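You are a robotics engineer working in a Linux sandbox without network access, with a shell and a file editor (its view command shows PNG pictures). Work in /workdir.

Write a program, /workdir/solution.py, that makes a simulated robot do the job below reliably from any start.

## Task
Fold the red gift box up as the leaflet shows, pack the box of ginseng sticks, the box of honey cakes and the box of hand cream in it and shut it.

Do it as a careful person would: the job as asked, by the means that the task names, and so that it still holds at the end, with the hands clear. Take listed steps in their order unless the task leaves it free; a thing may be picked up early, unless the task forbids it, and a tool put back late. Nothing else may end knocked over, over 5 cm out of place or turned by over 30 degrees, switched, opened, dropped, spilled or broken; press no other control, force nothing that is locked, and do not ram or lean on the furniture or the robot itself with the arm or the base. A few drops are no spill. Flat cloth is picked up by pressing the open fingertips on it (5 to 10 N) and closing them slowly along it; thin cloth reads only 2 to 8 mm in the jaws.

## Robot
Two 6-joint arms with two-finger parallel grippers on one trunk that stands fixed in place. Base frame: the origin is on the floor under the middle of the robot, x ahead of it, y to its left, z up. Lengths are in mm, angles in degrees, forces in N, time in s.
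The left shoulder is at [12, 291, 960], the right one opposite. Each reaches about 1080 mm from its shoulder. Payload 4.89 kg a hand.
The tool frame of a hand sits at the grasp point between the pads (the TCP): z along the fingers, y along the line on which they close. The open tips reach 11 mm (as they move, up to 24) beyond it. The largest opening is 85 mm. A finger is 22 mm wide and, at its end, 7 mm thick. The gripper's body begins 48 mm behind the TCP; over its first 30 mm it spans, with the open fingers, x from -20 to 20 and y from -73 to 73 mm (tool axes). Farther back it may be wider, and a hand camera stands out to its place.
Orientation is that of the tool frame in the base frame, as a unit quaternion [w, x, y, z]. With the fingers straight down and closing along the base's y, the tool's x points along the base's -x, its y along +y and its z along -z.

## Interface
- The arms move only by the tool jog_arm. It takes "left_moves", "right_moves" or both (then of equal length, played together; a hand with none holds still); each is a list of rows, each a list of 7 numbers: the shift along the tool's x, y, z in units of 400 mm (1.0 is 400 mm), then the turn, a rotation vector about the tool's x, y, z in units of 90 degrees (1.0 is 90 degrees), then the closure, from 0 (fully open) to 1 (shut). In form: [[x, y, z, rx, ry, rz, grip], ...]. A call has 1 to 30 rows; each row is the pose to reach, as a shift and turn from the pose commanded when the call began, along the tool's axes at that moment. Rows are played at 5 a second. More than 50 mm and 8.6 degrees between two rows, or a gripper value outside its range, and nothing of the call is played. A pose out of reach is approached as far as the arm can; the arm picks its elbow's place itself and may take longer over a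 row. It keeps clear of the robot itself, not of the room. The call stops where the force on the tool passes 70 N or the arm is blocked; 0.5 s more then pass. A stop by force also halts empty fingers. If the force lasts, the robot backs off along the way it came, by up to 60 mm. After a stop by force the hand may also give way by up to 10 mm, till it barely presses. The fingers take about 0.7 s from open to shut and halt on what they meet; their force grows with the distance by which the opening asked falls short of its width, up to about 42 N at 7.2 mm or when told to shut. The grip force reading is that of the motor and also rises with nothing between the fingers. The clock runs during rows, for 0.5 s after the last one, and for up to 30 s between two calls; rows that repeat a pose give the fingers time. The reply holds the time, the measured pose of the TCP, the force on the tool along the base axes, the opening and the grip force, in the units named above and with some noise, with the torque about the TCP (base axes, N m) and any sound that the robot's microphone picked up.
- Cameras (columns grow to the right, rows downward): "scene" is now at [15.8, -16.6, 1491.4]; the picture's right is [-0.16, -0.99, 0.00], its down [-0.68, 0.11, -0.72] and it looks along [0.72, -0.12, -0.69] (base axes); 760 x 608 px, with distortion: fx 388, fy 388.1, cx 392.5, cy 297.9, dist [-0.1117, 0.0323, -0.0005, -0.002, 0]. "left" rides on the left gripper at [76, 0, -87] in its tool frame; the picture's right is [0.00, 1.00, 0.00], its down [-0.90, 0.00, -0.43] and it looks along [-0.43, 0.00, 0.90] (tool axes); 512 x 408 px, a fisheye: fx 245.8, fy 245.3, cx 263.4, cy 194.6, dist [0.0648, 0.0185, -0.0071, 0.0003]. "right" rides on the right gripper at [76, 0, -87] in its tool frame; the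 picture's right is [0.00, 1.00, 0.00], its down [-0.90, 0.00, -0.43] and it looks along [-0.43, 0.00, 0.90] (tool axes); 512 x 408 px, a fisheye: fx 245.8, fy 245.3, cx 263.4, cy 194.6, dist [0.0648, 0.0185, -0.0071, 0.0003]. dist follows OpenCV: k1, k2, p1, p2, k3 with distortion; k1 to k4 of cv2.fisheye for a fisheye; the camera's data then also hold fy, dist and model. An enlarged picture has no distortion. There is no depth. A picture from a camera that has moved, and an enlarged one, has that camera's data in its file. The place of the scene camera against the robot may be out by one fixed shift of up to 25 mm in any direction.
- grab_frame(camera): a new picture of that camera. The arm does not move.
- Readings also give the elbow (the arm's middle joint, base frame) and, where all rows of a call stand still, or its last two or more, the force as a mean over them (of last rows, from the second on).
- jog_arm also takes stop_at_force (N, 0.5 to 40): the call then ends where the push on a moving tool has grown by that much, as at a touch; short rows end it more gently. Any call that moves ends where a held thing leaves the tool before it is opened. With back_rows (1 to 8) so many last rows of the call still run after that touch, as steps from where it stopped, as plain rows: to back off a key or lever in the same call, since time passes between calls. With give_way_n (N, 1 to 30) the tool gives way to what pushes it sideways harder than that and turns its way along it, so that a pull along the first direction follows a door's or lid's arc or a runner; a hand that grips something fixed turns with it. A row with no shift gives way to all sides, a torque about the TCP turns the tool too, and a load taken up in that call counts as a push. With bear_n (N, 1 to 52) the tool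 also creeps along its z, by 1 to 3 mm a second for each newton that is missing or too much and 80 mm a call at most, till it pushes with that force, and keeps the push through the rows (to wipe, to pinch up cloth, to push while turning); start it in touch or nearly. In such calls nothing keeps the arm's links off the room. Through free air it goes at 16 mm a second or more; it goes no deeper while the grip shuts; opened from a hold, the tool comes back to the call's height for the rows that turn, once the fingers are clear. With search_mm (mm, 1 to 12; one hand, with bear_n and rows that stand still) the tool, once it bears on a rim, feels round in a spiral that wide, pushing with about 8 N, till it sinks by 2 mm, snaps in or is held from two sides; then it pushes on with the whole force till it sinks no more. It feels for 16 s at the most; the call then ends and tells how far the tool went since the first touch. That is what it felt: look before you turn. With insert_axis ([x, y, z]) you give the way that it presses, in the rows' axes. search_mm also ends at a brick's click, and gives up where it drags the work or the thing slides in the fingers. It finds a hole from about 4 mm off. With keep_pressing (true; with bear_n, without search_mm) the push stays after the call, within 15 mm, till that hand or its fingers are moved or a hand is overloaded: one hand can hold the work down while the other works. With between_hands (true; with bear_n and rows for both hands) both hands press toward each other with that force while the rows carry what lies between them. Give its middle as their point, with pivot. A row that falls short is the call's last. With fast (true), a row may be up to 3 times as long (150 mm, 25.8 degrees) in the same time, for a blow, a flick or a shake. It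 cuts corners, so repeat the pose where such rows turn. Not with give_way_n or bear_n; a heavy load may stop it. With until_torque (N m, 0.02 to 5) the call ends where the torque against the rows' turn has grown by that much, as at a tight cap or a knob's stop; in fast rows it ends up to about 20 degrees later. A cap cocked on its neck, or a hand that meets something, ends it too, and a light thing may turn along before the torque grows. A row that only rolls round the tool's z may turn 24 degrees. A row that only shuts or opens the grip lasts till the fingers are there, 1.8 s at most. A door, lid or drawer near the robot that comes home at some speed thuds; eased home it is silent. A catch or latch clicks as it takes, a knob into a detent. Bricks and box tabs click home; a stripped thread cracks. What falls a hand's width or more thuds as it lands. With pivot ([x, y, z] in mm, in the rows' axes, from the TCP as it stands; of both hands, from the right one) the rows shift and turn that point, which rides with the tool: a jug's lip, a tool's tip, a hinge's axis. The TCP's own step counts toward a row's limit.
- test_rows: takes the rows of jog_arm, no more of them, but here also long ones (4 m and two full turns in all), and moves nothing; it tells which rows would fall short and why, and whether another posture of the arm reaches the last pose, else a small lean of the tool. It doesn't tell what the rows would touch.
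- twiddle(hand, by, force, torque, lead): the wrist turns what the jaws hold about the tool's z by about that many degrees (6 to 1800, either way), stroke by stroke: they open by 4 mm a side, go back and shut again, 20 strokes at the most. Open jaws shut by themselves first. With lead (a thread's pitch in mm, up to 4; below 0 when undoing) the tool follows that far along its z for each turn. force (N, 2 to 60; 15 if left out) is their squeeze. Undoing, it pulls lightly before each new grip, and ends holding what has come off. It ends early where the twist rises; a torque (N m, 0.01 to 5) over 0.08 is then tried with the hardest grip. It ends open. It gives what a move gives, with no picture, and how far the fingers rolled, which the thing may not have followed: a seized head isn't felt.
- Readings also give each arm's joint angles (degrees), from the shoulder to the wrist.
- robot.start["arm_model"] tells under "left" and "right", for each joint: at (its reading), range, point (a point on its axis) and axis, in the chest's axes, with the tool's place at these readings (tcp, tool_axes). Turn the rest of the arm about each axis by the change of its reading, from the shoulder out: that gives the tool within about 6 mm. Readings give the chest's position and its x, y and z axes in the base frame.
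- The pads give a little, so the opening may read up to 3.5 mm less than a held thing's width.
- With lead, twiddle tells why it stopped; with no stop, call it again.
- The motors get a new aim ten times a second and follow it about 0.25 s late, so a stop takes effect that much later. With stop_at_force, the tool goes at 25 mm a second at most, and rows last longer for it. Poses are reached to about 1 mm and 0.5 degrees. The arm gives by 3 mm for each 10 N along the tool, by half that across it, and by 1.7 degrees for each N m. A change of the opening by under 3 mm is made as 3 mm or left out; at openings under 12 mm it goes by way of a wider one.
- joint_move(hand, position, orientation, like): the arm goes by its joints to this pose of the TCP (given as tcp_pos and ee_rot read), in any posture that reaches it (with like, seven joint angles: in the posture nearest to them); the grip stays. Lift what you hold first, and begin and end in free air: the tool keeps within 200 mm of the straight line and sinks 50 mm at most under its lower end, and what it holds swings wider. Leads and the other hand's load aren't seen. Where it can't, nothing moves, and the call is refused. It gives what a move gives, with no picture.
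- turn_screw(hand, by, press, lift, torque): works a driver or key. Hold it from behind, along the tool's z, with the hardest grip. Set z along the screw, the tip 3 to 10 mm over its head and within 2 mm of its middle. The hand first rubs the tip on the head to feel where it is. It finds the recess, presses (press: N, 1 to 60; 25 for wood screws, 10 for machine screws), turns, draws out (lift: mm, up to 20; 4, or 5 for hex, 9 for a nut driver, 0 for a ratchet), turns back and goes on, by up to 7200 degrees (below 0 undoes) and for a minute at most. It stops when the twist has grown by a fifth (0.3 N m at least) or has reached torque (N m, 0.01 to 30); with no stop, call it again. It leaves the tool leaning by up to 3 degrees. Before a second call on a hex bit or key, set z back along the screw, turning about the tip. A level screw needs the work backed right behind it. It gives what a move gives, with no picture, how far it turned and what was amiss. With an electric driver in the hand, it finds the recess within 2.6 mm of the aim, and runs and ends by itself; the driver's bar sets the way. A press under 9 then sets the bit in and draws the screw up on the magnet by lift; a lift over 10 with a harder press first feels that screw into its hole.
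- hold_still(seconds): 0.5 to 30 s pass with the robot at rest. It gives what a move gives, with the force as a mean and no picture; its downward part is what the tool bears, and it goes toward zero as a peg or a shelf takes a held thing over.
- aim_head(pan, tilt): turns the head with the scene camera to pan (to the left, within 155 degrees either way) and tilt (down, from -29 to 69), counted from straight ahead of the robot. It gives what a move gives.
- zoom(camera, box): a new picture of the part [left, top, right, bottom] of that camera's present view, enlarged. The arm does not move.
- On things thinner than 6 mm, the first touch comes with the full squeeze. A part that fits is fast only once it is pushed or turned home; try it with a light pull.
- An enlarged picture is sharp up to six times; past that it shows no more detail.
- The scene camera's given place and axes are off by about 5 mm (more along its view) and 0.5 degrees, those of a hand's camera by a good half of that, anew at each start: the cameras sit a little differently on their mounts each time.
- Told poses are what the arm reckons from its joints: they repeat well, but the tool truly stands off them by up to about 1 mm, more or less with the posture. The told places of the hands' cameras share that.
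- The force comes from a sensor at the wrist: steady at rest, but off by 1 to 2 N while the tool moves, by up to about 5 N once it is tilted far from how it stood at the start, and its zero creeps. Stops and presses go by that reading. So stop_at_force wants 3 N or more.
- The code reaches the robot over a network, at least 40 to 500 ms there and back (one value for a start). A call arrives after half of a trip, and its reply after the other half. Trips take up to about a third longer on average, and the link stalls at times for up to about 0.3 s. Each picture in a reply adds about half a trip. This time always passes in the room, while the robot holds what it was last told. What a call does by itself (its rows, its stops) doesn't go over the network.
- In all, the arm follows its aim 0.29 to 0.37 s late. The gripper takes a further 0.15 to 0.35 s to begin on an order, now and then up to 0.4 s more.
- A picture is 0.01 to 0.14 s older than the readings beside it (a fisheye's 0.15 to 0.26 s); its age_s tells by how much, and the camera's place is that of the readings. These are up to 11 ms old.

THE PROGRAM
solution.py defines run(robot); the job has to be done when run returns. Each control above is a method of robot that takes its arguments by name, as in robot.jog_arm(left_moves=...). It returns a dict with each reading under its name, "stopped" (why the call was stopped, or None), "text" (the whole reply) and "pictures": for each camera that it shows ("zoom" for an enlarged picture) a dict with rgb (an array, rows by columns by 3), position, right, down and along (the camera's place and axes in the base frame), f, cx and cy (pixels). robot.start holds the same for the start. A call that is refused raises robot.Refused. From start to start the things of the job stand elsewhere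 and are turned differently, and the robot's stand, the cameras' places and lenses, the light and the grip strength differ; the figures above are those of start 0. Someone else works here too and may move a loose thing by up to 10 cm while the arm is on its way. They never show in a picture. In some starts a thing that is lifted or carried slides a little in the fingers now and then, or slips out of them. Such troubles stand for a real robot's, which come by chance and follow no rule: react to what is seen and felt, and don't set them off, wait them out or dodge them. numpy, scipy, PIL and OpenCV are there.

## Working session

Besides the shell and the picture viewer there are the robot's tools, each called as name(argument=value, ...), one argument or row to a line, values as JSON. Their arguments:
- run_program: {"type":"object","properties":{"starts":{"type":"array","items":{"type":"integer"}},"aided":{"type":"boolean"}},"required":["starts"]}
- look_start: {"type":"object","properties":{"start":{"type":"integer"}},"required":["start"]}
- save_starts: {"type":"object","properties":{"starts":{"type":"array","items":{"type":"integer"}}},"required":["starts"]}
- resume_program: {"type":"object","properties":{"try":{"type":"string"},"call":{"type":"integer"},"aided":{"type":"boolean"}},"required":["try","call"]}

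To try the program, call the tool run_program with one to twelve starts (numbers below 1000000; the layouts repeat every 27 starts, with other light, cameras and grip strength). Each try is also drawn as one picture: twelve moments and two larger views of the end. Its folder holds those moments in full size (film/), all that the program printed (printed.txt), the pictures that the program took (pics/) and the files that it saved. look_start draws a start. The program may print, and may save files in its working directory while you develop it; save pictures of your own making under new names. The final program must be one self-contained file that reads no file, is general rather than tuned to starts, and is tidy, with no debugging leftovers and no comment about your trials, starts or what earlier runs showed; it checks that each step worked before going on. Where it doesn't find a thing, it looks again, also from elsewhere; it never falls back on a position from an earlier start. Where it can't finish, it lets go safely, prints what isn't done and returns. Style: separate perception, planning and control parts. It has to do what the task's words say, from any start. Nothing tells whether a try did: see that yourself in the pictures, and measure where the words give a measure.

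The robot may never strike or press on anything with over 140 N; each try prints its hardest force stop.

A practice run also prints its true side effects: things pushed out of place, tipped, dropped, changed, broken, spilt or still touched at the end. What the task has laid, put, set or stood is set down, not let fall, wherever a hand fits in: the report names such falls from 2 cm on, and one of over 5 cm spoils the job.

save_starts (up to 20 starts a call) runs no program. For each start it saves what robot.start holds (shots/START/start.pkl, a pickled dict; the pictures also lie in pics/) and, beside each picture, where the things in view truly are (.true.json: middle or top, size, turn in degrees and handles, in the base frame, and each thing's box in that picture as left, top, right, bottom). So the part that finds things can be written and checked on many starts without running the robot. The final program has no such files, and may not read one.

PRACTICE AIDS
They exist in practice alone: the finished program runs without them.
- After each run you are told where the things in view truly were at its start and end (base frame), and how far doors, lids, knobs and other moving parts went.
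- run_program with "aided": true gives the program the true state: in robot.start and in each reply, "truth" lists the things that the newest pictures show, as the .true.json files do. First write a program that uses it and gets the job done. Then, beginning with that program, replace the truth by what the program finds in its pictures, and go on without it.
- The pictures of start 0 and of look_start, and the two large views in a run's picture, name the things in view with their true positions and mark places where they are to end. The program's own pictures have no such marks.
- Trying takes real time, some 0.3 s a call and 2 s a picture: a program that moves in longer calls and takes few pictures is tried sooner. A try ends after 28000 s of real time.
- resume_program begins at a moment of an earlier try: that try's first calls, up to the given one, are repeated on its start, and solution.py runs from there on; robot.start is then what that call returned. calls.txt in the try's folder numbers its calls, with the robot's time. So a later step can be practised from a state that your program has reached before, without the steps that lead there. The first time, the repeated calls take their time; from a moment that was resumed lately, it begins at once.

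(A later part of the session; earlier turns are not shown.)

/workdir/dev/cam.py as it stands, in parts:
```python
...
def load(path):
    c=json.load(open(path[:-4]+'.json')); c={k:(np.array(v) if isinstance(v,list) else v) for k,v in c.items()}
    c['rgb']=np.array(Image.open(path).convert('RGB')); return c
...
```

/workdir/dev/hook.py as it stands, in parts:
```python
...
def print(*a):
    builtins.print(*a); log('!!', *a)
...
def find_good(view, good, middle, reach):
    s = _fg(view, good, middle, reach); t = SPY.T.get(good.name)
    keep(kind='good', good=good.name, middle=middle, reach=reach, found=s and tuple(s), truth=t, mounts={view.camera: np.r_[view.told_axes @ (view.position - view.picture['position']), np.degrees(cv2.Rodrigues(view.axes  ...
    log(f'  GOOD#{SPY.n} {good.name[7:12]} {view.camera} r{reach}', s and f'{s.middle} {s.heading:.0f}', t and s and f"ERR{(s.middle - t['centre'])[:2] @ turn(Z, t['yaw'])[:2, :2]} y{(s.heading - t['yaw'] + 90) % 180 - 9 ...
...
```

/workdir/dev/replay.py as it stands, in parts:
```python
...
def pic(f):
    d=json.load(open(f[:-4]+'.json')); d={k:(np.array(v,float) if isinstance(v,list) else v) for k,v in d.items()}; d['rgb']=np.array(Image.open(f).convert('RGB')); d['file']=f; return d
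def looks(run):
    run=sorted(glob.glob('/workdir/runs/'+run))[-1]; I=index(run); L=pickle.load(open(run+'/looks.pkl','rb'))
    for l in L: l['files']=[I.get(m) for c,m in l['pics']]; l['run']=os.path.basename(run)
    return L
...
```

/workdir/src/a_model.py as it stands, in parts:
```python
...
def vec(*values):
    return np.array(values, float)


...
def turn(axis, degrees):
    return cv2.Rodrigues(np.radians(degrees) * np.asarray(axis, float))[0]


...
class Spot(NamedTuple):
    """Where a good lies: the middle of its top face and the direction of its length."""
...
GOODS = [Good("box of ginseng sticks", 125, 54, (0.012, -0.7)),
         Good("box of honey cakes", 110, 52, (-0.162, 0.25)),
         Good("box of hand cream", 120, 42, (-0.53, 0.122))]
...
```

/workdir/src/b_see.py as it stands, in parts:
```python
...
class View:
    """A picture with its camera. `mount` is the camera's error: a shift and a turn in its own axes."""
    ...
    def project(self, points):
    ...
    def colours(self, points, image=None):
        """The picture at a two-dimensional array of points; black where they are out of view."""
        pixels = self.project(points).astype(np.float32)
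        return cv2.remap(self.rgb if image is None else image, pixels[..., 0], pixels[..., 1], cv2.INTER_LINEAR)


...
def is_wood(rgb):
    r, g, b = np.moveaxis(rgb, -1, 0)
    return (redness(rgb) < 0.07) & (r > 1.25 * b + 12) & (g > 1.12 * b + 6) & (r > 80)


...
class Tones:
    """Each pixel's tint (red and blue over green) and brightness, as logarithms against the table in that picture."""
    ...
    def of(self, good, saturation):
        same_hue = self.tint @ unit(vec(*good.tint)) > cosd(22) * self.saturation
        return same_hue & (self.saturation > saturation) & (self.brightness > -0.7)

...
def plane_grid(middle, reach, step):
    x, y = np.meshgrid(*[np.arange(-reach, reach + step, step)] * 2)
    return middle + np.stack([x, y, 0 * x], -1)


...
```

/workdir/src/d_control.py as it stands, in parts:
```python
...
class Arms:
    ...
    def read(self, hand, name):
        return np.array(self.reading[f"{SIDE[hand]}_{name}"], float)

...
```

View /workdir/tmp/s.jpg

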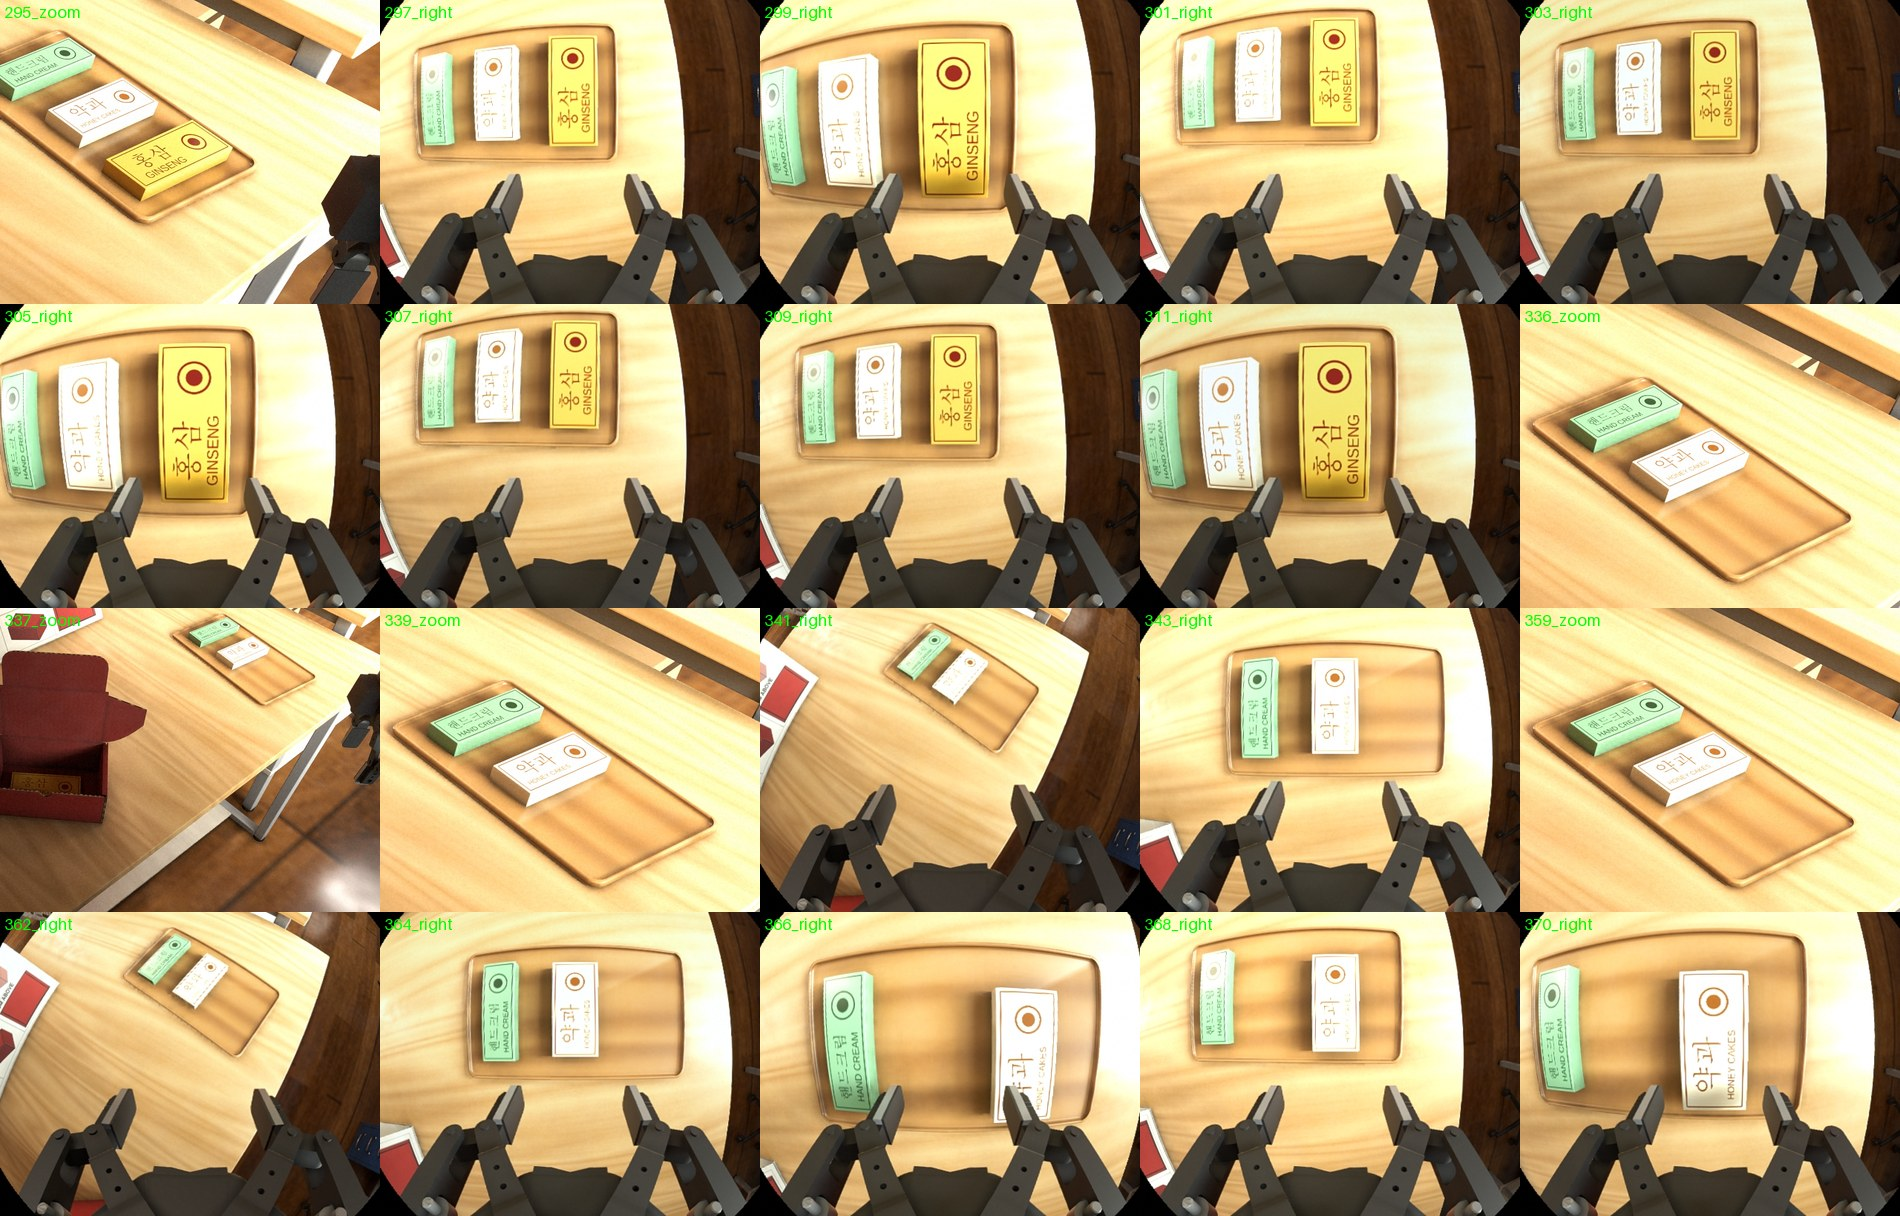

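```bash
cd /workdir && sed -n '1,120p' src/b_see.py; sed -n '/^class Tones/,/^class Eyes/p' src/b_see.py; grep -n "class Good" -B3 -A25 src/a_model.py
```

```text
# ======================================================================================
# Perception
# ======================================================================================

CAMERAS = ("scene", "left", "right")
CARD_REDNESS = 0.105
HAND_MOUNT_SPREAD = dict.fromkeys(SIDE.values(), [3, 3, 5, 0.4, 0.4, 0.4])


class View:
    """A picture with its camera. `mount` is the camera's error: a shift and a turn in its own axes."""

    def __init__(self, camera, picture, mount):
        self.camera, self.picture = camera, picture
        self.told_axes = unit(np.array([picture[k] for k in ("right", "down", "along")], float))
        self.position, self.axes = self.placed(mount)
        self.rgb = cv2.GaussianBlur(np.asarray(picture["rgb"], np.float32), (0, 0), 0.6)

    def placed(self, mount):
        position = self.picture["position"] + mount[:3] @ self.told_axes
        return position, cv2.Rodrigues(np.radians(mount[3:]))[0] @ self.told_axes

    def project(self, points):
        x, y, z = np.moveaxis((points - self.position) @ self.axes.T, -1, 0)
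        data, k = self.picture, self.picture.get("dist")
        if data.get("model") == "fisheye":
            radius = np.maximum(np.hypot(x, y), 1e-9)
            angle = np.arctan2(radius, z)
            seen = angle < 1.15
            scale = angle * np.polyval([*k[::-1], 1], angle ** 2) / radius
            x, y = x * scale, y * scale
        else:
            x, y = x / np.maximum(z, 1), y / np.maximum(z, 1)
            r2 = x * x + y * y
            seen = (z > 1) & (r2 < 2.5)
            if k is not None and len(k):
                scale = np.polyval([k[4], k[1], k[0], 1], r2)
                x, y = (x * scale + 2 * k[2] * x * y + k[3] * (r2 + 2 * x * x),
                        y * scale + 2 * k[3] * x * y + k[2] * (r2 + 2 * y * y))
        pixels = np.stack([data["cx"] + data["f"] * x, data["cy"] + data.get("fy", data["f"]) * y], -1)
        return np.where(seen[..., None], pixels, -100.0)

    def colours(self, points, image=None):
        """The picture at a two-dimensional array of points; black where they are out of view."""
        pixels = self.project(points).astype(np.float32)
        return cv2.remap(self.rgb if image is None else image, pixels[..., 0], pixels[..., 1], cv2.INTER_LINEAR)


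def red_part(rgb):
    """Zero for wood and for grey, and linear in the colour, so blur doesn't shift an edge."""
    return rgb @ np.float32([0.57, -1, 0.43])


def redness(rgb):
    return red_part(rgb) / (rgb.sum(-1) + 30)


def is_card(rgb):
    return redness(rgb) > CARD_REDNESS


def is_wood(rgb):
    r, g, b = np.moveaxis(rgb, -1, 0)
    return (redness(rgb) < 0.07) & (r > 1.25 * b + 12) & (g > 1.12 * b + 6) & (r > 80)


class Outline:
    """Points along the panels' edges and on their faces, as they lie on the flat blank."""

    def __init__(self, spacing=5.0):
        most = max(len(panel.corners) for panel in PANELS.values())
        self.normals = np.zeros((len(PANELS), most, 2))
        self.offsets = np.ones((len(PANELS), most))
        edges, faces = [], []
        for index, panel in enumerate(PANELS.values()):
            corners = np.array(panel.corners, float)
            for k, (a, b, kind) in enumerate(zip(corners, np.roll(corners, -1, 0), panel.edges)):
                normal = unit(vec(b[1] - a[1], a[0] - b[0]))
                normal *= np.sign(normal @ (a - corners.mean(0)))
                self.normals[index, k], self.offsets[index, k] = normal, normal @ a
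                count = 0 if kind == "-" else int(np.linalg.norm(b - a) / spacing)
                edges += [(index, kind == "c", *(a + (b - a) * (j + 1) / (count + 1) + normal * (kind == "f")), *normal)
                          for j in range(count)]
            low, high = corners.min(0) + 10, corners.max(0) - 5
            faces += [(index, x, y, CARD / 2) for x in np.arange(low[0], high[0], 26)
                      for y in np.arange(low[1], high[1], 26)
                      if (self.normals[index] @ (x, y) < self.offsets[index]).all()]
        edges, faces = np.array(edges), np.array(faces)
        self.panel, self.cut = edges[:, 0].astype(int), edges[:, 1] > 0
        self.point, self.outward = edges[:, 2:4], np.pad(edges[:, 4:], ((0, 0), (0, 1)))
        self.face_panel, self.face_point = faces[:, 0].astype(int), faces[:, 1:]

    def cast(self, placements, eye, points):
        """How far from the eye the rays through the points meet card, and whether that is on a face."""
        rotations, shifts = placements
        start = np.einsum("pji,pj->pi", rotations, eye - shifts)
        rays = unit(points - eye) @ rotations
        near = np.where(start[:, 2] > CARD / 2, CARD, 0.0)
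        hits = []
        for level in (near, CARD - near):
            reach = (level - start[:, 2])[:, None] / (rays[..., 2] + 1e-12)
            flat = start[:, None, :2] + reach[..., None] * rays[..., :2]
            inside = (flat @ self.normals.transpose(0, 2, 1) <= self.offsets[:, None]).all(-1)
            hits.append(np.where(inside & (reach > 0), reach, np.inf).min(0))
        return np.minimum(*hits), np.isfinite(hits[0]) & (hits[0] <= hits[1])


OUTLINE = Outline()


def place_points(placements, panel, points):
    return np.einsum("nij,nj->ni", placements[0][panel], points) + placements[1][panel]


class Edges:
    """The points of the box's edges at which a view should show red giving way to another colour."""

    def __init__(self, view, box):
        placements = rotations, shifts = box.placements()
class Tones:
    """Each pixel's tint (red and blue over green) and brightness, as logarithms against the table in that picture."""

    def __init__(self, rgb):
        red, green, blue = np.moveaxis(np.log(rgb + 4), -1, 0)
        tone, wood = np.stack([red - green, blue - green, green], -1), is_wood(rgb)
        if wood.any():
            tone -= np.median(tone[wood & (green >= np.median(green[wood]))], 0)
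        self.tint, self.brightness = tone[..., :2], tone[..., 2]
        self.saturation = np.linalg.norm(self.tint, axis=-1)

    def of(self, good, saturation):
        same_hue = self.tint @ unit(vec(*good.tint)) > cosd(22) * self.saturation
        return same_hue & (self.saturation > saturation) & (self.brightness > -0.7)

    def most_like(self, good):
        """For the inside of the box, whose walls shade and redden what lies between them."""
        tints = [other.tint for other in GOODS] + [CARD_TINT]
        nearest = np.argmin([np.linalg.norm(self.tint - tint, axis=-1) for tint in tints], 0)
        return (nearest == GOODS.index(good)) & (self.brightness > -1.7)


def plane_grid(middle, reach, step):
    x, y = np.meshgrid(*[np.arange(-reach, reach + step, step)] * 2)
    return middle + np.stack([x, y, 0 * x], -1)


def patches(mask, step):
    """The outlines of a mask's patches, with specks left out and print filled in."""
    mask = np.uint8(mask)
    for operation, size in ((cv2.MORPH_OPEN, 3), (cv2.MORPH_CLOSE, 14), (cv2.MORPH_OPEN, 10)):
        brush = cv2.getStructuringElement(cv2.MORPH_ELLIPSE, (int(size / step) | 1,) * 2)
        mask = cv2.morphologyEx(mask, operation, brush)
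    return cv2.findContours(mask, cv2.RETR_EXTERNAL, cv2.CHAIN_APPROX_NONE)[0]


def find_good(view, good, middle, reach):
    """The spot of the patch that best has the good's hue and size, on the level of `middle`; or None."""
    step = max(reach / 200, 1.0)
    points = plane_grid(middle, reach, step)
    tones = Tones(view.colours(points))
    best, least = None, 0.3 + reach / 2500
    for contour in (c for level in (0.08, 0.12, 0.17, 0.23, 0.3) for c in patches(tones.of(good, level), step)):
        centre, size, angle = cv2.minAreaRect(contour)
        heading = angle if size[0] > size[1] else angle + 90
        centre = points[0, 0] + step * vec(*centre, 0)
        eye = view.position - centre
        flank = eye * (1, 1, 0) * GOOD_HEIGHT / (eye[2] + GOOD_HEIGHT)
        expected = vec(good.length, good.width) + abs(flank @ turn(Z, heading))[:2]
        misfit = (abs(step * (vec(max(size), min(size)) + 1) - expected).sum() / 100
                  + 1 - cv2.contourArea(cv2.convexHull(contour)) / max(size[0] * size[1], 1))
        if misfit < least:
            best, least = Spot(centre - flank / 2, heading), misfit
    return best


def share_in_box(view, good, box, height):
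    """How much of the good's top shows inside the box, on the level of `height`."""
    points = plane_grid(height * Z, 200, 2)
    inside = (abs(points[..., 0]) < 90) & (abs(points[..., 1]) < WALL_Y)
    return 4 * (Tones(view.colours(box.to_base(points))).most_like(good) & inside).sum() / good.length / good.width


def table_share(view, middle, points):
    """For each point, the share of its surroundings that shows table top or card."""
    grid = plane_grid(middle, 300, 5)
    rgb = view.colours(grid)
    tones = Tones(rgb)
    solid = is_card(rgb) | (tones.brightness > -0.45) & (tones.saturation < 0.25)
    return [solid[np.linalg.norm(grid - point, axis=-1) < 50].mean() for point in points]


class Eyes:
140-        return tuple(np.array([placed[name][k] for name in PANELS]) for k in (0, 1))
141-
142-
143:class Good(NamedTuple):
144-    name: str
145-    length: float
146-    width: float
147-    tint: tuple     # see Tones
148-
149-
150-class Spot(NamedTuple):
151-    """Where a good lies: the middle of its top face and the direction of its length."""
152-    middle: np.ndarray
153-    heading: float
154-
155-
156-GOODS = [Good("box of ginseng sticks", 125, 54, (0.012, -0.7)),
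157-         Good("box of honey cakes", 110, 52, (-0.162, 0.25)),
158-         Good("box of hand cream", 120, 42, (-0.53, 0.122))]
159-CARD_TINT = (0.85, 0.3)
160-GOOD_HEIGHT = 17.0
161-TRAY_FLOOR = 4.0
162-ROUGH_TABLE_HEIGHT = 725.0      # only to start the search; the cameras and the fingers measure it
163-
```

```bash
cd /workdir && cat > tmp/g1.py <<'E'
exec(open('/workdir/dev/replay.py').read())
run='/workdir/runs/067_start540017'
P=lambda n:pic(glob.glob(run+f'/pics/{n}_*.png')[0])
rows=[]
for n,g,mid in [(297,0,(950,-396)),(299,0,(950,-396)),(305,0,(950,-396)),(336,1,(1023,-340)),(343,1,(1023,-340)),(364,1,(1023,-340))]:
    v=View('x',P(n),np.zeros(6)); good=GOODS[g]; m=vec(*mid,746)
    s=find_good(v,good,m,200); print(n,s and (s.middle-m,round(s.heading)))
    pts=plane_grid(m,200,1.); rgb=v.colours(pts); T=Tones(rgb)
    w=is_wood(rgb); gr=rgb[...,1]; print('  ref',np.median(rgb[w&(gr>=np.median(gr[w]))],0),'unclipped',np.median(rgb[w&(rgb.max(-1)<248)],0),'good',np.median(rgb[185:215,185:215].reshape(-1,3),0),'tint',np.round(np.median(T.tint[185:215,185:215].reshape(-1,2),0),2).tolist())
    mk=sum(T.of(good,l).astype(int) for l in (0.08,0.12,0.17,0.23,0.3))*50
    rows.append(np.vstack([rgb.astype(np.uint8),np.dstack([mk]*3).astype(np.uint8)])[::,::])
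Image.fromarray(np.hstack(rows)).resize((1800,600)).save('/workdir/tmp/s.jpg')
E
python3 tmp/g1.py; ls runs/067_start540017 | head -20; ls runs/*/looks.pkl | wc -l; ls shots | tr '\n' ' '
```

```text
297 (array([-0.8,  3.8,  0. ]), 128)
  ref [254.7 235.5 157.6] unclipped [200.2 154.3  87.6] good [254.7 254.3 126.7] tint [-0.07000000029802322, -0.3100000023841858]
299 (array([-9.3, 14.4,  0. ]), 129)
  ref [254.5 230.  145.9] unclipped [187.5 144.2  82.5] good [254.7 254.4 123.3] tint [-0.09000000357627869, -0.3100000023841858]
305 None
  ref [254.5 229.4 145.3] unclipped [186.9 143.6  82.3] good [254.7 254.4 123.6] tint [-0.09000000357627869, -0.3100000023841858]
336 None
  ref [254.2 240.4 168.4] unclipped [210.3 158.   91.6] good [253.8 253.1 252.2] tint [-0.05000000074505806, 0.3400000035762787]
343 None
  ref [254.8 238.5 168. ] unclipped [206.  160.   95.9] good [254.7 254.6 254. ] tint [-0.05999999865889549, 0.3400000035762787]
364 (array([-1.5,  3.5,  0. ]), 128)
  ref [249.1 226.2 163.1] unclipped [232.1 187.2 119.7] good [252.5 254.5 253.8] tint [-0.10000000149011612, 0.3199999928474426]
calls.txt
film
film.png
pics
printed.txt
solution.py
52
0 1 10 1000 1001 1002 1003 1004 1005 1006 1007 1008 1009 1010 1011 1012 1013 1014 1015 1016 1017 1018 1019 1020 1021 1022 1023 1024 1025 1026 1027 1028 1029 1030 1031 1032 1033 1034 1035 1036 1037 1038 1039 1040 1041 1042 1043 1044 1045 1046 1047 1048 1049 1050 1051 1052 1053 1054 1055 1056 1057 1058 1059 11 12 13 14 15 16 17 18 19 2 20 21 22 23 24 25 26 3 4 5 6 7 8 9 
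```

View /workdir/tmp/s.jpg

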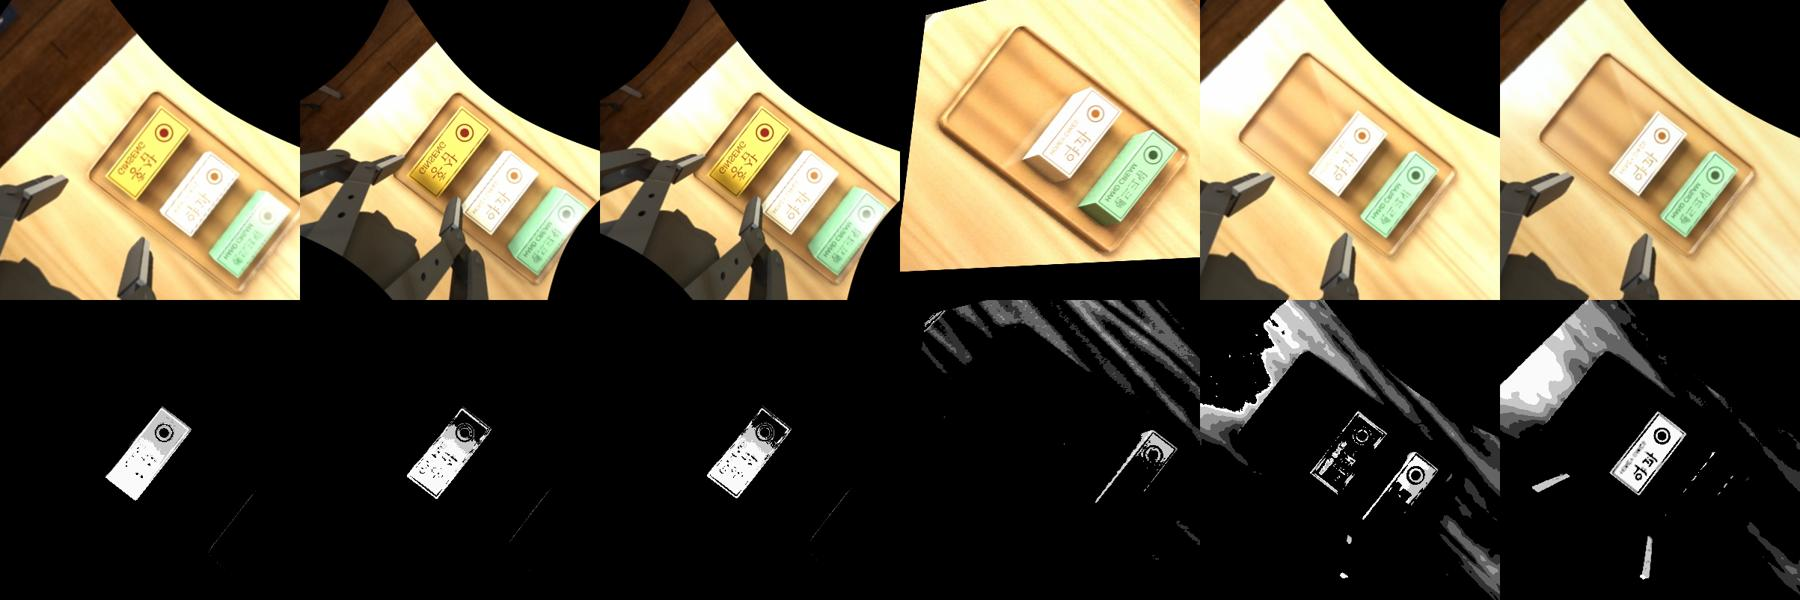

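```bash
cd /workdir && nproc && ls tmp/*.py | tr '\n' ' '; python3 - <<'E'
import json,glob
for s in (17,16):
    f=glob.glob(f'shots/{s}/**/*scene*.true.json',recursive=True)[0]; T=json.load(open(f))
    T=T if isinstance(T,list) else T.get('things',T)
    for t in T:
        if t['name'].startswith('box of'): print(s,{k:t[k] for k in t if k!='box'})
E
grep -n "GOODS_SEARCH\|def survey_pose" -A3 src/c_plan.py | head -30; sed -n '/^class Grasp/,/^def release_pose/p' src/c_plan.py
```

```text
2
tmp/bs.py tmp/bs2.py tmp/c1.py tmp/c2.py tmp/c3.py tmp/c4.py tmp/c5.py tmp/col.py tmp/col2.py tmp/f1.py tmp/f2.py tmp/f3.py tmp/f4.py tmp/fb.py tmp/fe.py tmp/g.py tmp/g1.py tmp/g2.py tmp/g3.py tmp/g4.py tmp/g5.py tmp/g6.py tmp/g7.py tmp/geo.py tmp/ib.py tmp/ib2.py tmp/ib3.py tmp/ib4.py tmp/l.py tmp/l1.py tmp/many.py tmp/mkstate.py tmp/mont.py tmp/p1.py tmp/p2.py tmp/p3.py tmp/p4.py tmp/p5.py tmp/packed.py tmp/r1.py tmp/r2.py tmp/r3.py tmp/t1.py tmp/t2.py tmp/t3.py tmp/unused.py 17 {'name': 'box of ginseng sticks', 'centre': [950.0, -396.0, 737.0], 'size': [125.0, 54.0, 17.0], 'yaw': -52.0, 'tilt': 0, 'foot_top_z': [729.0, 746.0]}
17 {'name': 'box of honey cakes', 'centre': [1023.0, -340.0, 737.0], 'size': [110.0, 52.0, 17.0], 'yaw': -52.0, 'tilt': 0, 'foot_top_z': [729.0, 746.0]}
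17 {'name': 'box of hand cream', 'centre': [1095.0, -283.0, 737.0], 'size': [120.0, 42.0, 17.0], 'yaw': -52.0, 'tilt': 0, 'foot_top_z': [729.0, 746.0]}
16 {'name': 'box of ginseng sticks', 'centre': [951.0, -398.0, 737.0], 'size': [125.0, 54.0, 17.0], 'yaw': -48.0, 'tilt': 0, 'foot_top_z': [729.0, 746.0]}
16 {'name': 'box of honey cakes', 'centre': [1020.0, -337.0, 737.0], 'size': [110.0, 52.0, 17.0], 'yaw': -48.0, 'tilt': 0, 'foot_top_z': [729.0, 746.0]}
16 {'name': 'box of hand cream', 'centre': [1088.0, -275.0, 737.0], 'size': [120.0, 42.0, 17.0], 'yaw': -48.0, 'tilt': 0, 'foot_top_z': [729.0, 746.0]}
400:GOODS_SEARCH = [vec(370, -370, 0), vec(130, -230, 0)]     # from the workplace, in the base frame
401-
402-
403:def survey_pose(point):
404-    """The right hand's camera looks down on the point."""
405-    return Pose((point - 130 * direction(75)) * (1, 1, 0) + 200 * Z, upright(75, 32, 255), FULL_GAP)
406-
class Grasp(NamedTuple):
    """The good's middle and heading; the hand's pitch, and its skew and roll against the good."""
    good: Good
    middle: np.ndarray
    heading: float
    pitch: float
    skew: float = 0.0
    roll: float = 0.0

    @property
    def by_far_end(self):
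        return self.pitch < 0

    @property
    def lever(self):
        return 1.5 * GRIP_INSET if self.by_far_end else self.good.length - GRIP_INSET - 0.2 * abs(self.skew)

    def pose(self, closure=0.0):
        """A skew hand swings the good round its far end as it shuts."""
        line, width = self.heading + self.skew, self.good.width
        far_end = self.middle * (1, 1, 0) + direction(self.heading) * self.good.length / 2
        point = far_end - self.lever * direction(self.heading + closure * self.skew) + (TRAY_FLOOR + 2) * Z
        gap = np.interp(closure, [0, 1], [min(FULL_GAP, width + 22 + 0.6 * abs(self.skew)), width - SQUEEZE])
        return standing_at(point, turn(direction(line), self.roll) @ upright(line, self.pitch, line + 180), gap)

    def hover(self):
        return self.pose().moved(*(90 * Z - (0 if self.by_far_end else 40) * direction(self.heading + self.skew)))


def square_grasp(box, good, spot, pitch):
    return Grasp(good, box.from_base(spot.middle), (spot.heading - box.yaw + 75) % 180 - 75, pitch)


def distance_from_box(pose):
    """Between the hand's shaft and the open box with its wings, as seen from above."""
    return min(np.linalg.norm(np.maximum(abs(pose.backed(length).tip[:2]) - (152, 62), 0)) for length in (0, 60, 120))


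def plan_grasp(arm, box, good, spot):
    """The plainest grasp within reach: square to the good if possible, else turned towards the arm.
    A good that has fallen beside the box is taken by its far end."""
    grasps = [square_grasp(box, good, spot, pitch) for pitch in range(16, 35, 3)]
    if distance_from_box(grasps[0].hover()) < 50:
        grasp = grasps[0]._replace(pitch=-12)
        if distance_from_box(grasp.pose()) < 40:
            raise Mishap(f"the {good.name} lies too close to the gift box")
        return grasp
    stretch = grasps[0].middle - box.from_base(arm.points[0])
    off_line = wrap(np.degrees(np.arctan2(stretch[1], stretch[0])) - grasps[0].heading)
    skew, roll = np.clip(off_line, -35, 35), np.clip(off_line, -10, 10)
    grasps += [grasps[0]._replace(pitch=40, skew=share * skew, roll=share * roll) for share in np.linspace(0.05, 1, 12)]
    for grasp in grasps:
        if all(arm.reaches(grasp.pose().moved(z=z).in_base(box)) for z in (0, 25)):
            return grasp
    raise Mishap(f"the {good.name} is out of reach")


def release_pose(grasp, layer):
```

```bash
cd /workdir && cat > tmp/gd_build.py <<'E'
exec(open('/workdir/dev/replay.py').read())
D=[]
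G={g.name:i for i,g in enumerate(GOODS)}
for f in sorted(glob.glob('/workdir/runs/*/looks.pkl')):
    run=os.path.basename(os.path.dirname(f))
    try: L=looks(run)
    except Exception as e: print(run,e); continue
    for l in L:
        if l['kind']=='good' and l['files'][0] and l['truth']:
            c=l['pics'][0][0]
            D.append(dict(run=run,file=l['files'][0],cam=c,mount=l['mounts'][c],good=G[l['good']],middle=np.array(l['middle']),reach=l['reach'],truth=np.array(l['truth']['centre']),yaw=l['truth']['yaw'],tilt=l['truth']['tilt'],aided=True))
print(len(D), len({d['run'] for d in D}))
pickle.dump(D,open('/workdir/tmp/gd.pkl','wb'))
E
python3 tmp/gd_build.py; ls runs | sed -n '/^05[2-8]/p;/^060/p;/^067/p' | tr '\n' ' '; cat runs/067_start540017/pics/336_zoom.json; cat runs/067_start540017/pics/297_right.json
```

```text
622 38
055_start1019 055_start1020 055_start1021 055_start1057 056_start302 056_start304 056_start305 056_start306 057_start307 057_start309 057_start310 057_start315 058_start316 058_start320 058_start321 058_start322 060_start540000 060_start540001 060_start540002 060_start540003 060_start540006 060_start540011 067_start540015 067_start540016 067_start540017 067_start540020 067_start540021 067_start540026 {"position": [8.0, 11.3, 1479.4], "right": [0.12, -0.9928, 0.0], "down": [-0.766, -0.0926, -0.6362], "along": [0.6316, 0.0764, -0.7716], "f": 2333.8, "cx": -624.5, "cy": 902.5, "age_s": 0.046}{"position": [929.2, -372.3, 941.4], "right": [-0.792, -0.6105, 0.0022], "down": [-0.6018, 0.7812, 0.1657], "along": [-0.1028, 0.1299, -0.9862], "f": 245.8, "cx": 263.4, "cy": 194.6, "fy": 245.3, "dist": [0.0648, 0.0185, -0.0071, 0.0003], "model": "fisheye", "age_s": 0.229}
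```

```bash
cd /workdir && cat > tmp/gd_build2.py <<'E'
exec(open('/workdir/dev/replay.py').read())
D=[d for d in pickle.load(open('/workdir/tmp/gd.pkl','rb')) if d['aided']]
for run in sorted(glob.glob('/workdir/runs/0[56]*')):
    name=os.path.basename(run)
    if name[:3] not in('056','057','058','060','067') or '540002' in name: continue
    st=int(name.split('start')[1])%27
    T=json.load(open(glob.glob(f'/workdir/shots/{st}/**/*scene*.true.json',recursive=True)[0])); T=T if isinstance(T,list) else T['things']
    T={t['name']:t for t in T}; F=sorted(glob.glob(run+'/pics/*.png')); rows=[]
    for i,f in enumerate(F):
        n=int(os.path.basename(f)[:3])
        if n<270 or 'left' in f or 'scene' in f: continue
        if 'right' in f and 'left' in F[i-1]: continue
        if 'zoom' in f and 'right' in F[i-1] and 'left' in F[i-2]: continue
        p=pic(f); v=View('x',p,np.zeros(6)); h,w=p['rgb'].shape[:2]
        for k,g in enumerate(GOODS):
            c=vec(*T[g.name]['centre'][:2],746); ends=np.array([c+turn(Z,T[g.name]['yaw'])@vec(a*g.length/2,b*g.width/2,0) for a in(-1,1) for b in (-1,1)]); px=v.project(ends)
            if (px<3).any() or (px>(w-3,h-3)).any(): continue
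            wide='zoom' in f and p['f']<1500
            mid=vec(955,-310,746) if wide else c; reach=330 if wide else 160 if 'zoom' in f else 200
            s=find_good(v,g,mid,reach); at=s is not None and np.linalg.norm(s.middle-c)<(40 if 'zoom' in f else 20)
            rows.append(dict(run=name,file=f,cam='scene' if 'zoom' in f else 'right',mount=np.zeros(6),good=k,middle=mid,reach=reach,truth=c,yaw=T[g.name]['yaw'],tilt=0,aided=False,n=n,at=at))
    for r in rows: r['present']=any(q['at'] and q['good']==r['good'] and q['n']>=r['n'] for q in rows)
    D+=rows; print(name,len(rows),sum(r['present'] for r in rows),sum(r['present'] and not r['at'] for r in rows),flush=True)
pickle.dump(D,open('/workdir/tmp/gd.pkl','wb'))
E
time python3 tmp/gd_build2.py
```

```text
056_start302 33 22 0
056_start304 40 23 0
056_start305 39 22 10
056_start306 40 23 0
057_start307 32 22 0
057_start309 33 22 0
057_start310 33 22 0
057_start315 40 23 0
058_start316 39 22 5
058_start320 34 23 0
058_start321 32 22 0
058_start322 39 22 11
060_start540000 33 22 0
060_start540001 32 22 0
060_start540003 33 22 0
060_start540006 32 22 0
060_start540011 39 22 0
067_start540015 40 23 0
067_start540016 42 25 0
067_start540017 87 57 34
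067_start540020 40 23 0
067_start540021 38 22 0
067_start540026 32 22 2
real	1m4.284s
user	1m0.176s
sys	0m5.610s
```

```bash
cd /workdir && cat > tmp/gd_eval.py <<'E'
exec(open('/workdir/dev/replay.py').read())
from PIL import ImageDraw
D=pickle.load(open('/workdir/tmp/gd.pkl','rb'))
def view(d,gain=(1,1,1),veil=0):
    p=pic(d['file']); p['rgb']=np.clip(p['rgb']*np.array(gain,float)+veil,0,255).astype(np.uint8); return View(d['cam'],p,d['mount'])
def err(d,s):
    return None if s is None else np.linalg.norm((s.middle-d['truth'])[:2])
def tol(d): return (10 if d['aided'] else 40) if d['cam']=='scene' else (6 if d['aided'] else 9)
def sheet(items,out='/workdir/tmp/s.jpg',cols=8,w=236):
    M=Image.new('RGB',(cols*w,(len(items)+cols-1)//cols*w))
    for i,(d,v,ss) in enumerate(items):
        st=d['reach']/200; pts=plane_grid(d['middle'],d['reach'],st); im=Image.fromarray(v.colours(pts).astype(np.uint8)).resize((w,w)); dr=ImageDraw.Draw(im); g=GOODS[d['good']]
        for s,col in ss:
            if s is None: continue
            c=[((s.middle+turn(Z,s.heading)@vec(a*g.length/2,b*g.width/2,0)-pts[0,0])[:2]*w/2/d['reach']).tolist() for a,b in((-1,-1),(1,-1),(1,1),(-1,1),(-1,-1))]; dr.line([tuple(p) for p in c],fill=col,width=1)
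        dr.text((2,2),f"{d['run'][:3]}/{d['run'][9:]} {os.path.basename(d['file'])[:5]} g{d['good']}",fill=(0,0,255),font_size=14); M.paste(im,(i%cols*w,i//cols*w))
    M.save(out,quality=88)
E
cat > tmp/g1.py <<'E'
exec(open('/workdir/tmp/gd_eval.py').read())
I=[]
for d in D:
    if not d['aided'] and d['present'] and not d['at'] and '540017' not in d['run']:
        v=view(d); I.append((d,v,[(find_good(v,GOODS[d['good']],d['middle'],d['reach']),(255,0,0))]))
sheet(I)
E
python3 tmp/g1.py
```

```text
(no output)
```

View /workdir/tmp/s.jpg

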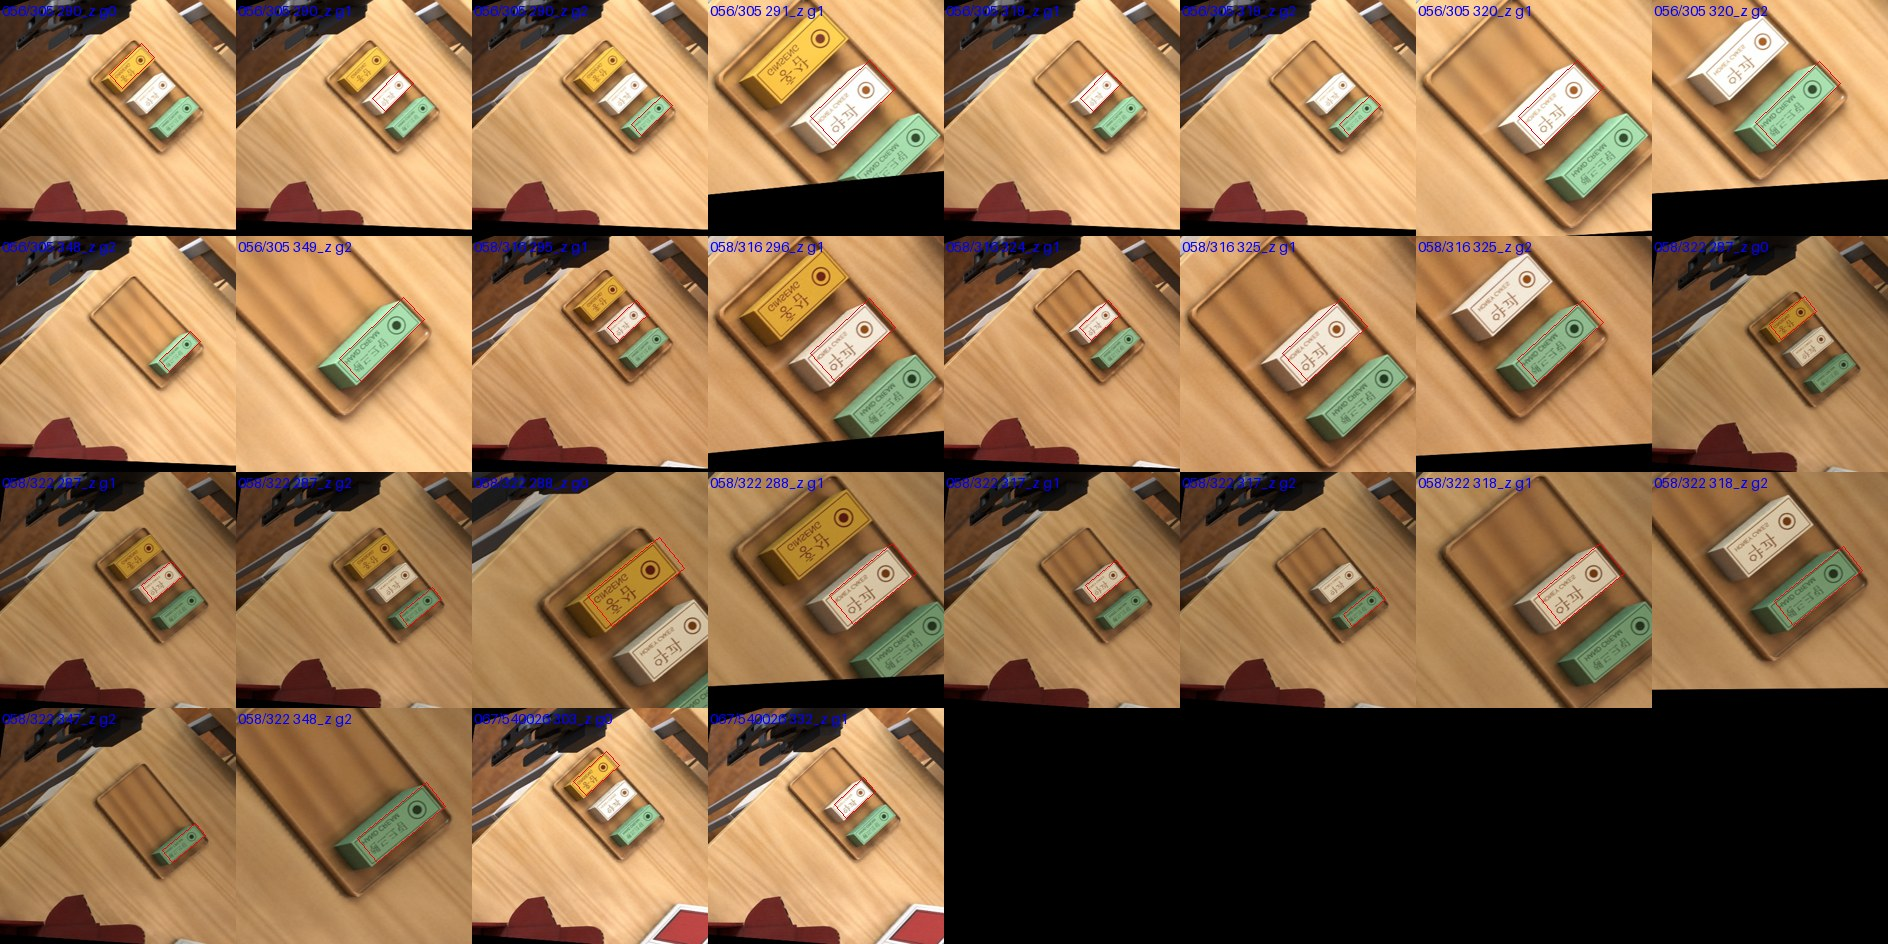

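```bash
cd /workdir && cat > tmp/gd_fix.py <<'E'
exec(open('/workdir/tmp/gd_eval.py').read())
for d in D:
    s=find_good(view(d),GOODS[d['good']],d['middle'],d['reach']); d['old']=s and tuple(s)
for run in {d['run'] for d in D if not d['aided']}:
    R=[d for d in D if d['run']==run]
    for cam in('scene','right'):
        o=[d['old'][0]-d['truth'] for d in R if d['cam']==cam and d['old'] and np.linalg.norm(d['old'][0]-d['truth'])<(70 if cam=='scene' else 15)]
        o=np.median(o,0)
        for d in R:
            if d['cam']==cam and cam=='scene': d['truth']=d['truth']+o; d['middle']=d['middle']+o
    for d in R: d['at']=bool(d['old']) and np.linalg.norm(d['old'][0]-d['truth'])<20
    for r in R:
        r['present']=any(q['at'] and q['good']==r['good'] and q['n']>=r['n'] for q in R)
        if not r['present'] and r['old']: r['present']=True; r['truth']=r['old'][0]; r['moved']=True
for d in D:
    if d['aided']: d['present']=True
pickle.dump(D,open('/workdir/tmp/gd.pkl','wb'))
I=[]
for d in D:
    s=d['old'] and Spot(*d['old'])
    if d.get('moved') or d['present'] and (s is None or err(d,s)>(12 if d['cam']=='scene' else 7)): I.append((d,view(d),[(s,(255,0,0)),(Spot(d['truth'],d['yaw']),(0,160,0))]))
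print(len(D),sum(d['present'] for d in D),len(I)); sheet(I[:96],cols=12,w=160)
E
time python3 tmp/gd_fix.py
```

```text
1504 1215 138
real	2m26.923s
user	2m11.586s
sys	0m18.727s
```

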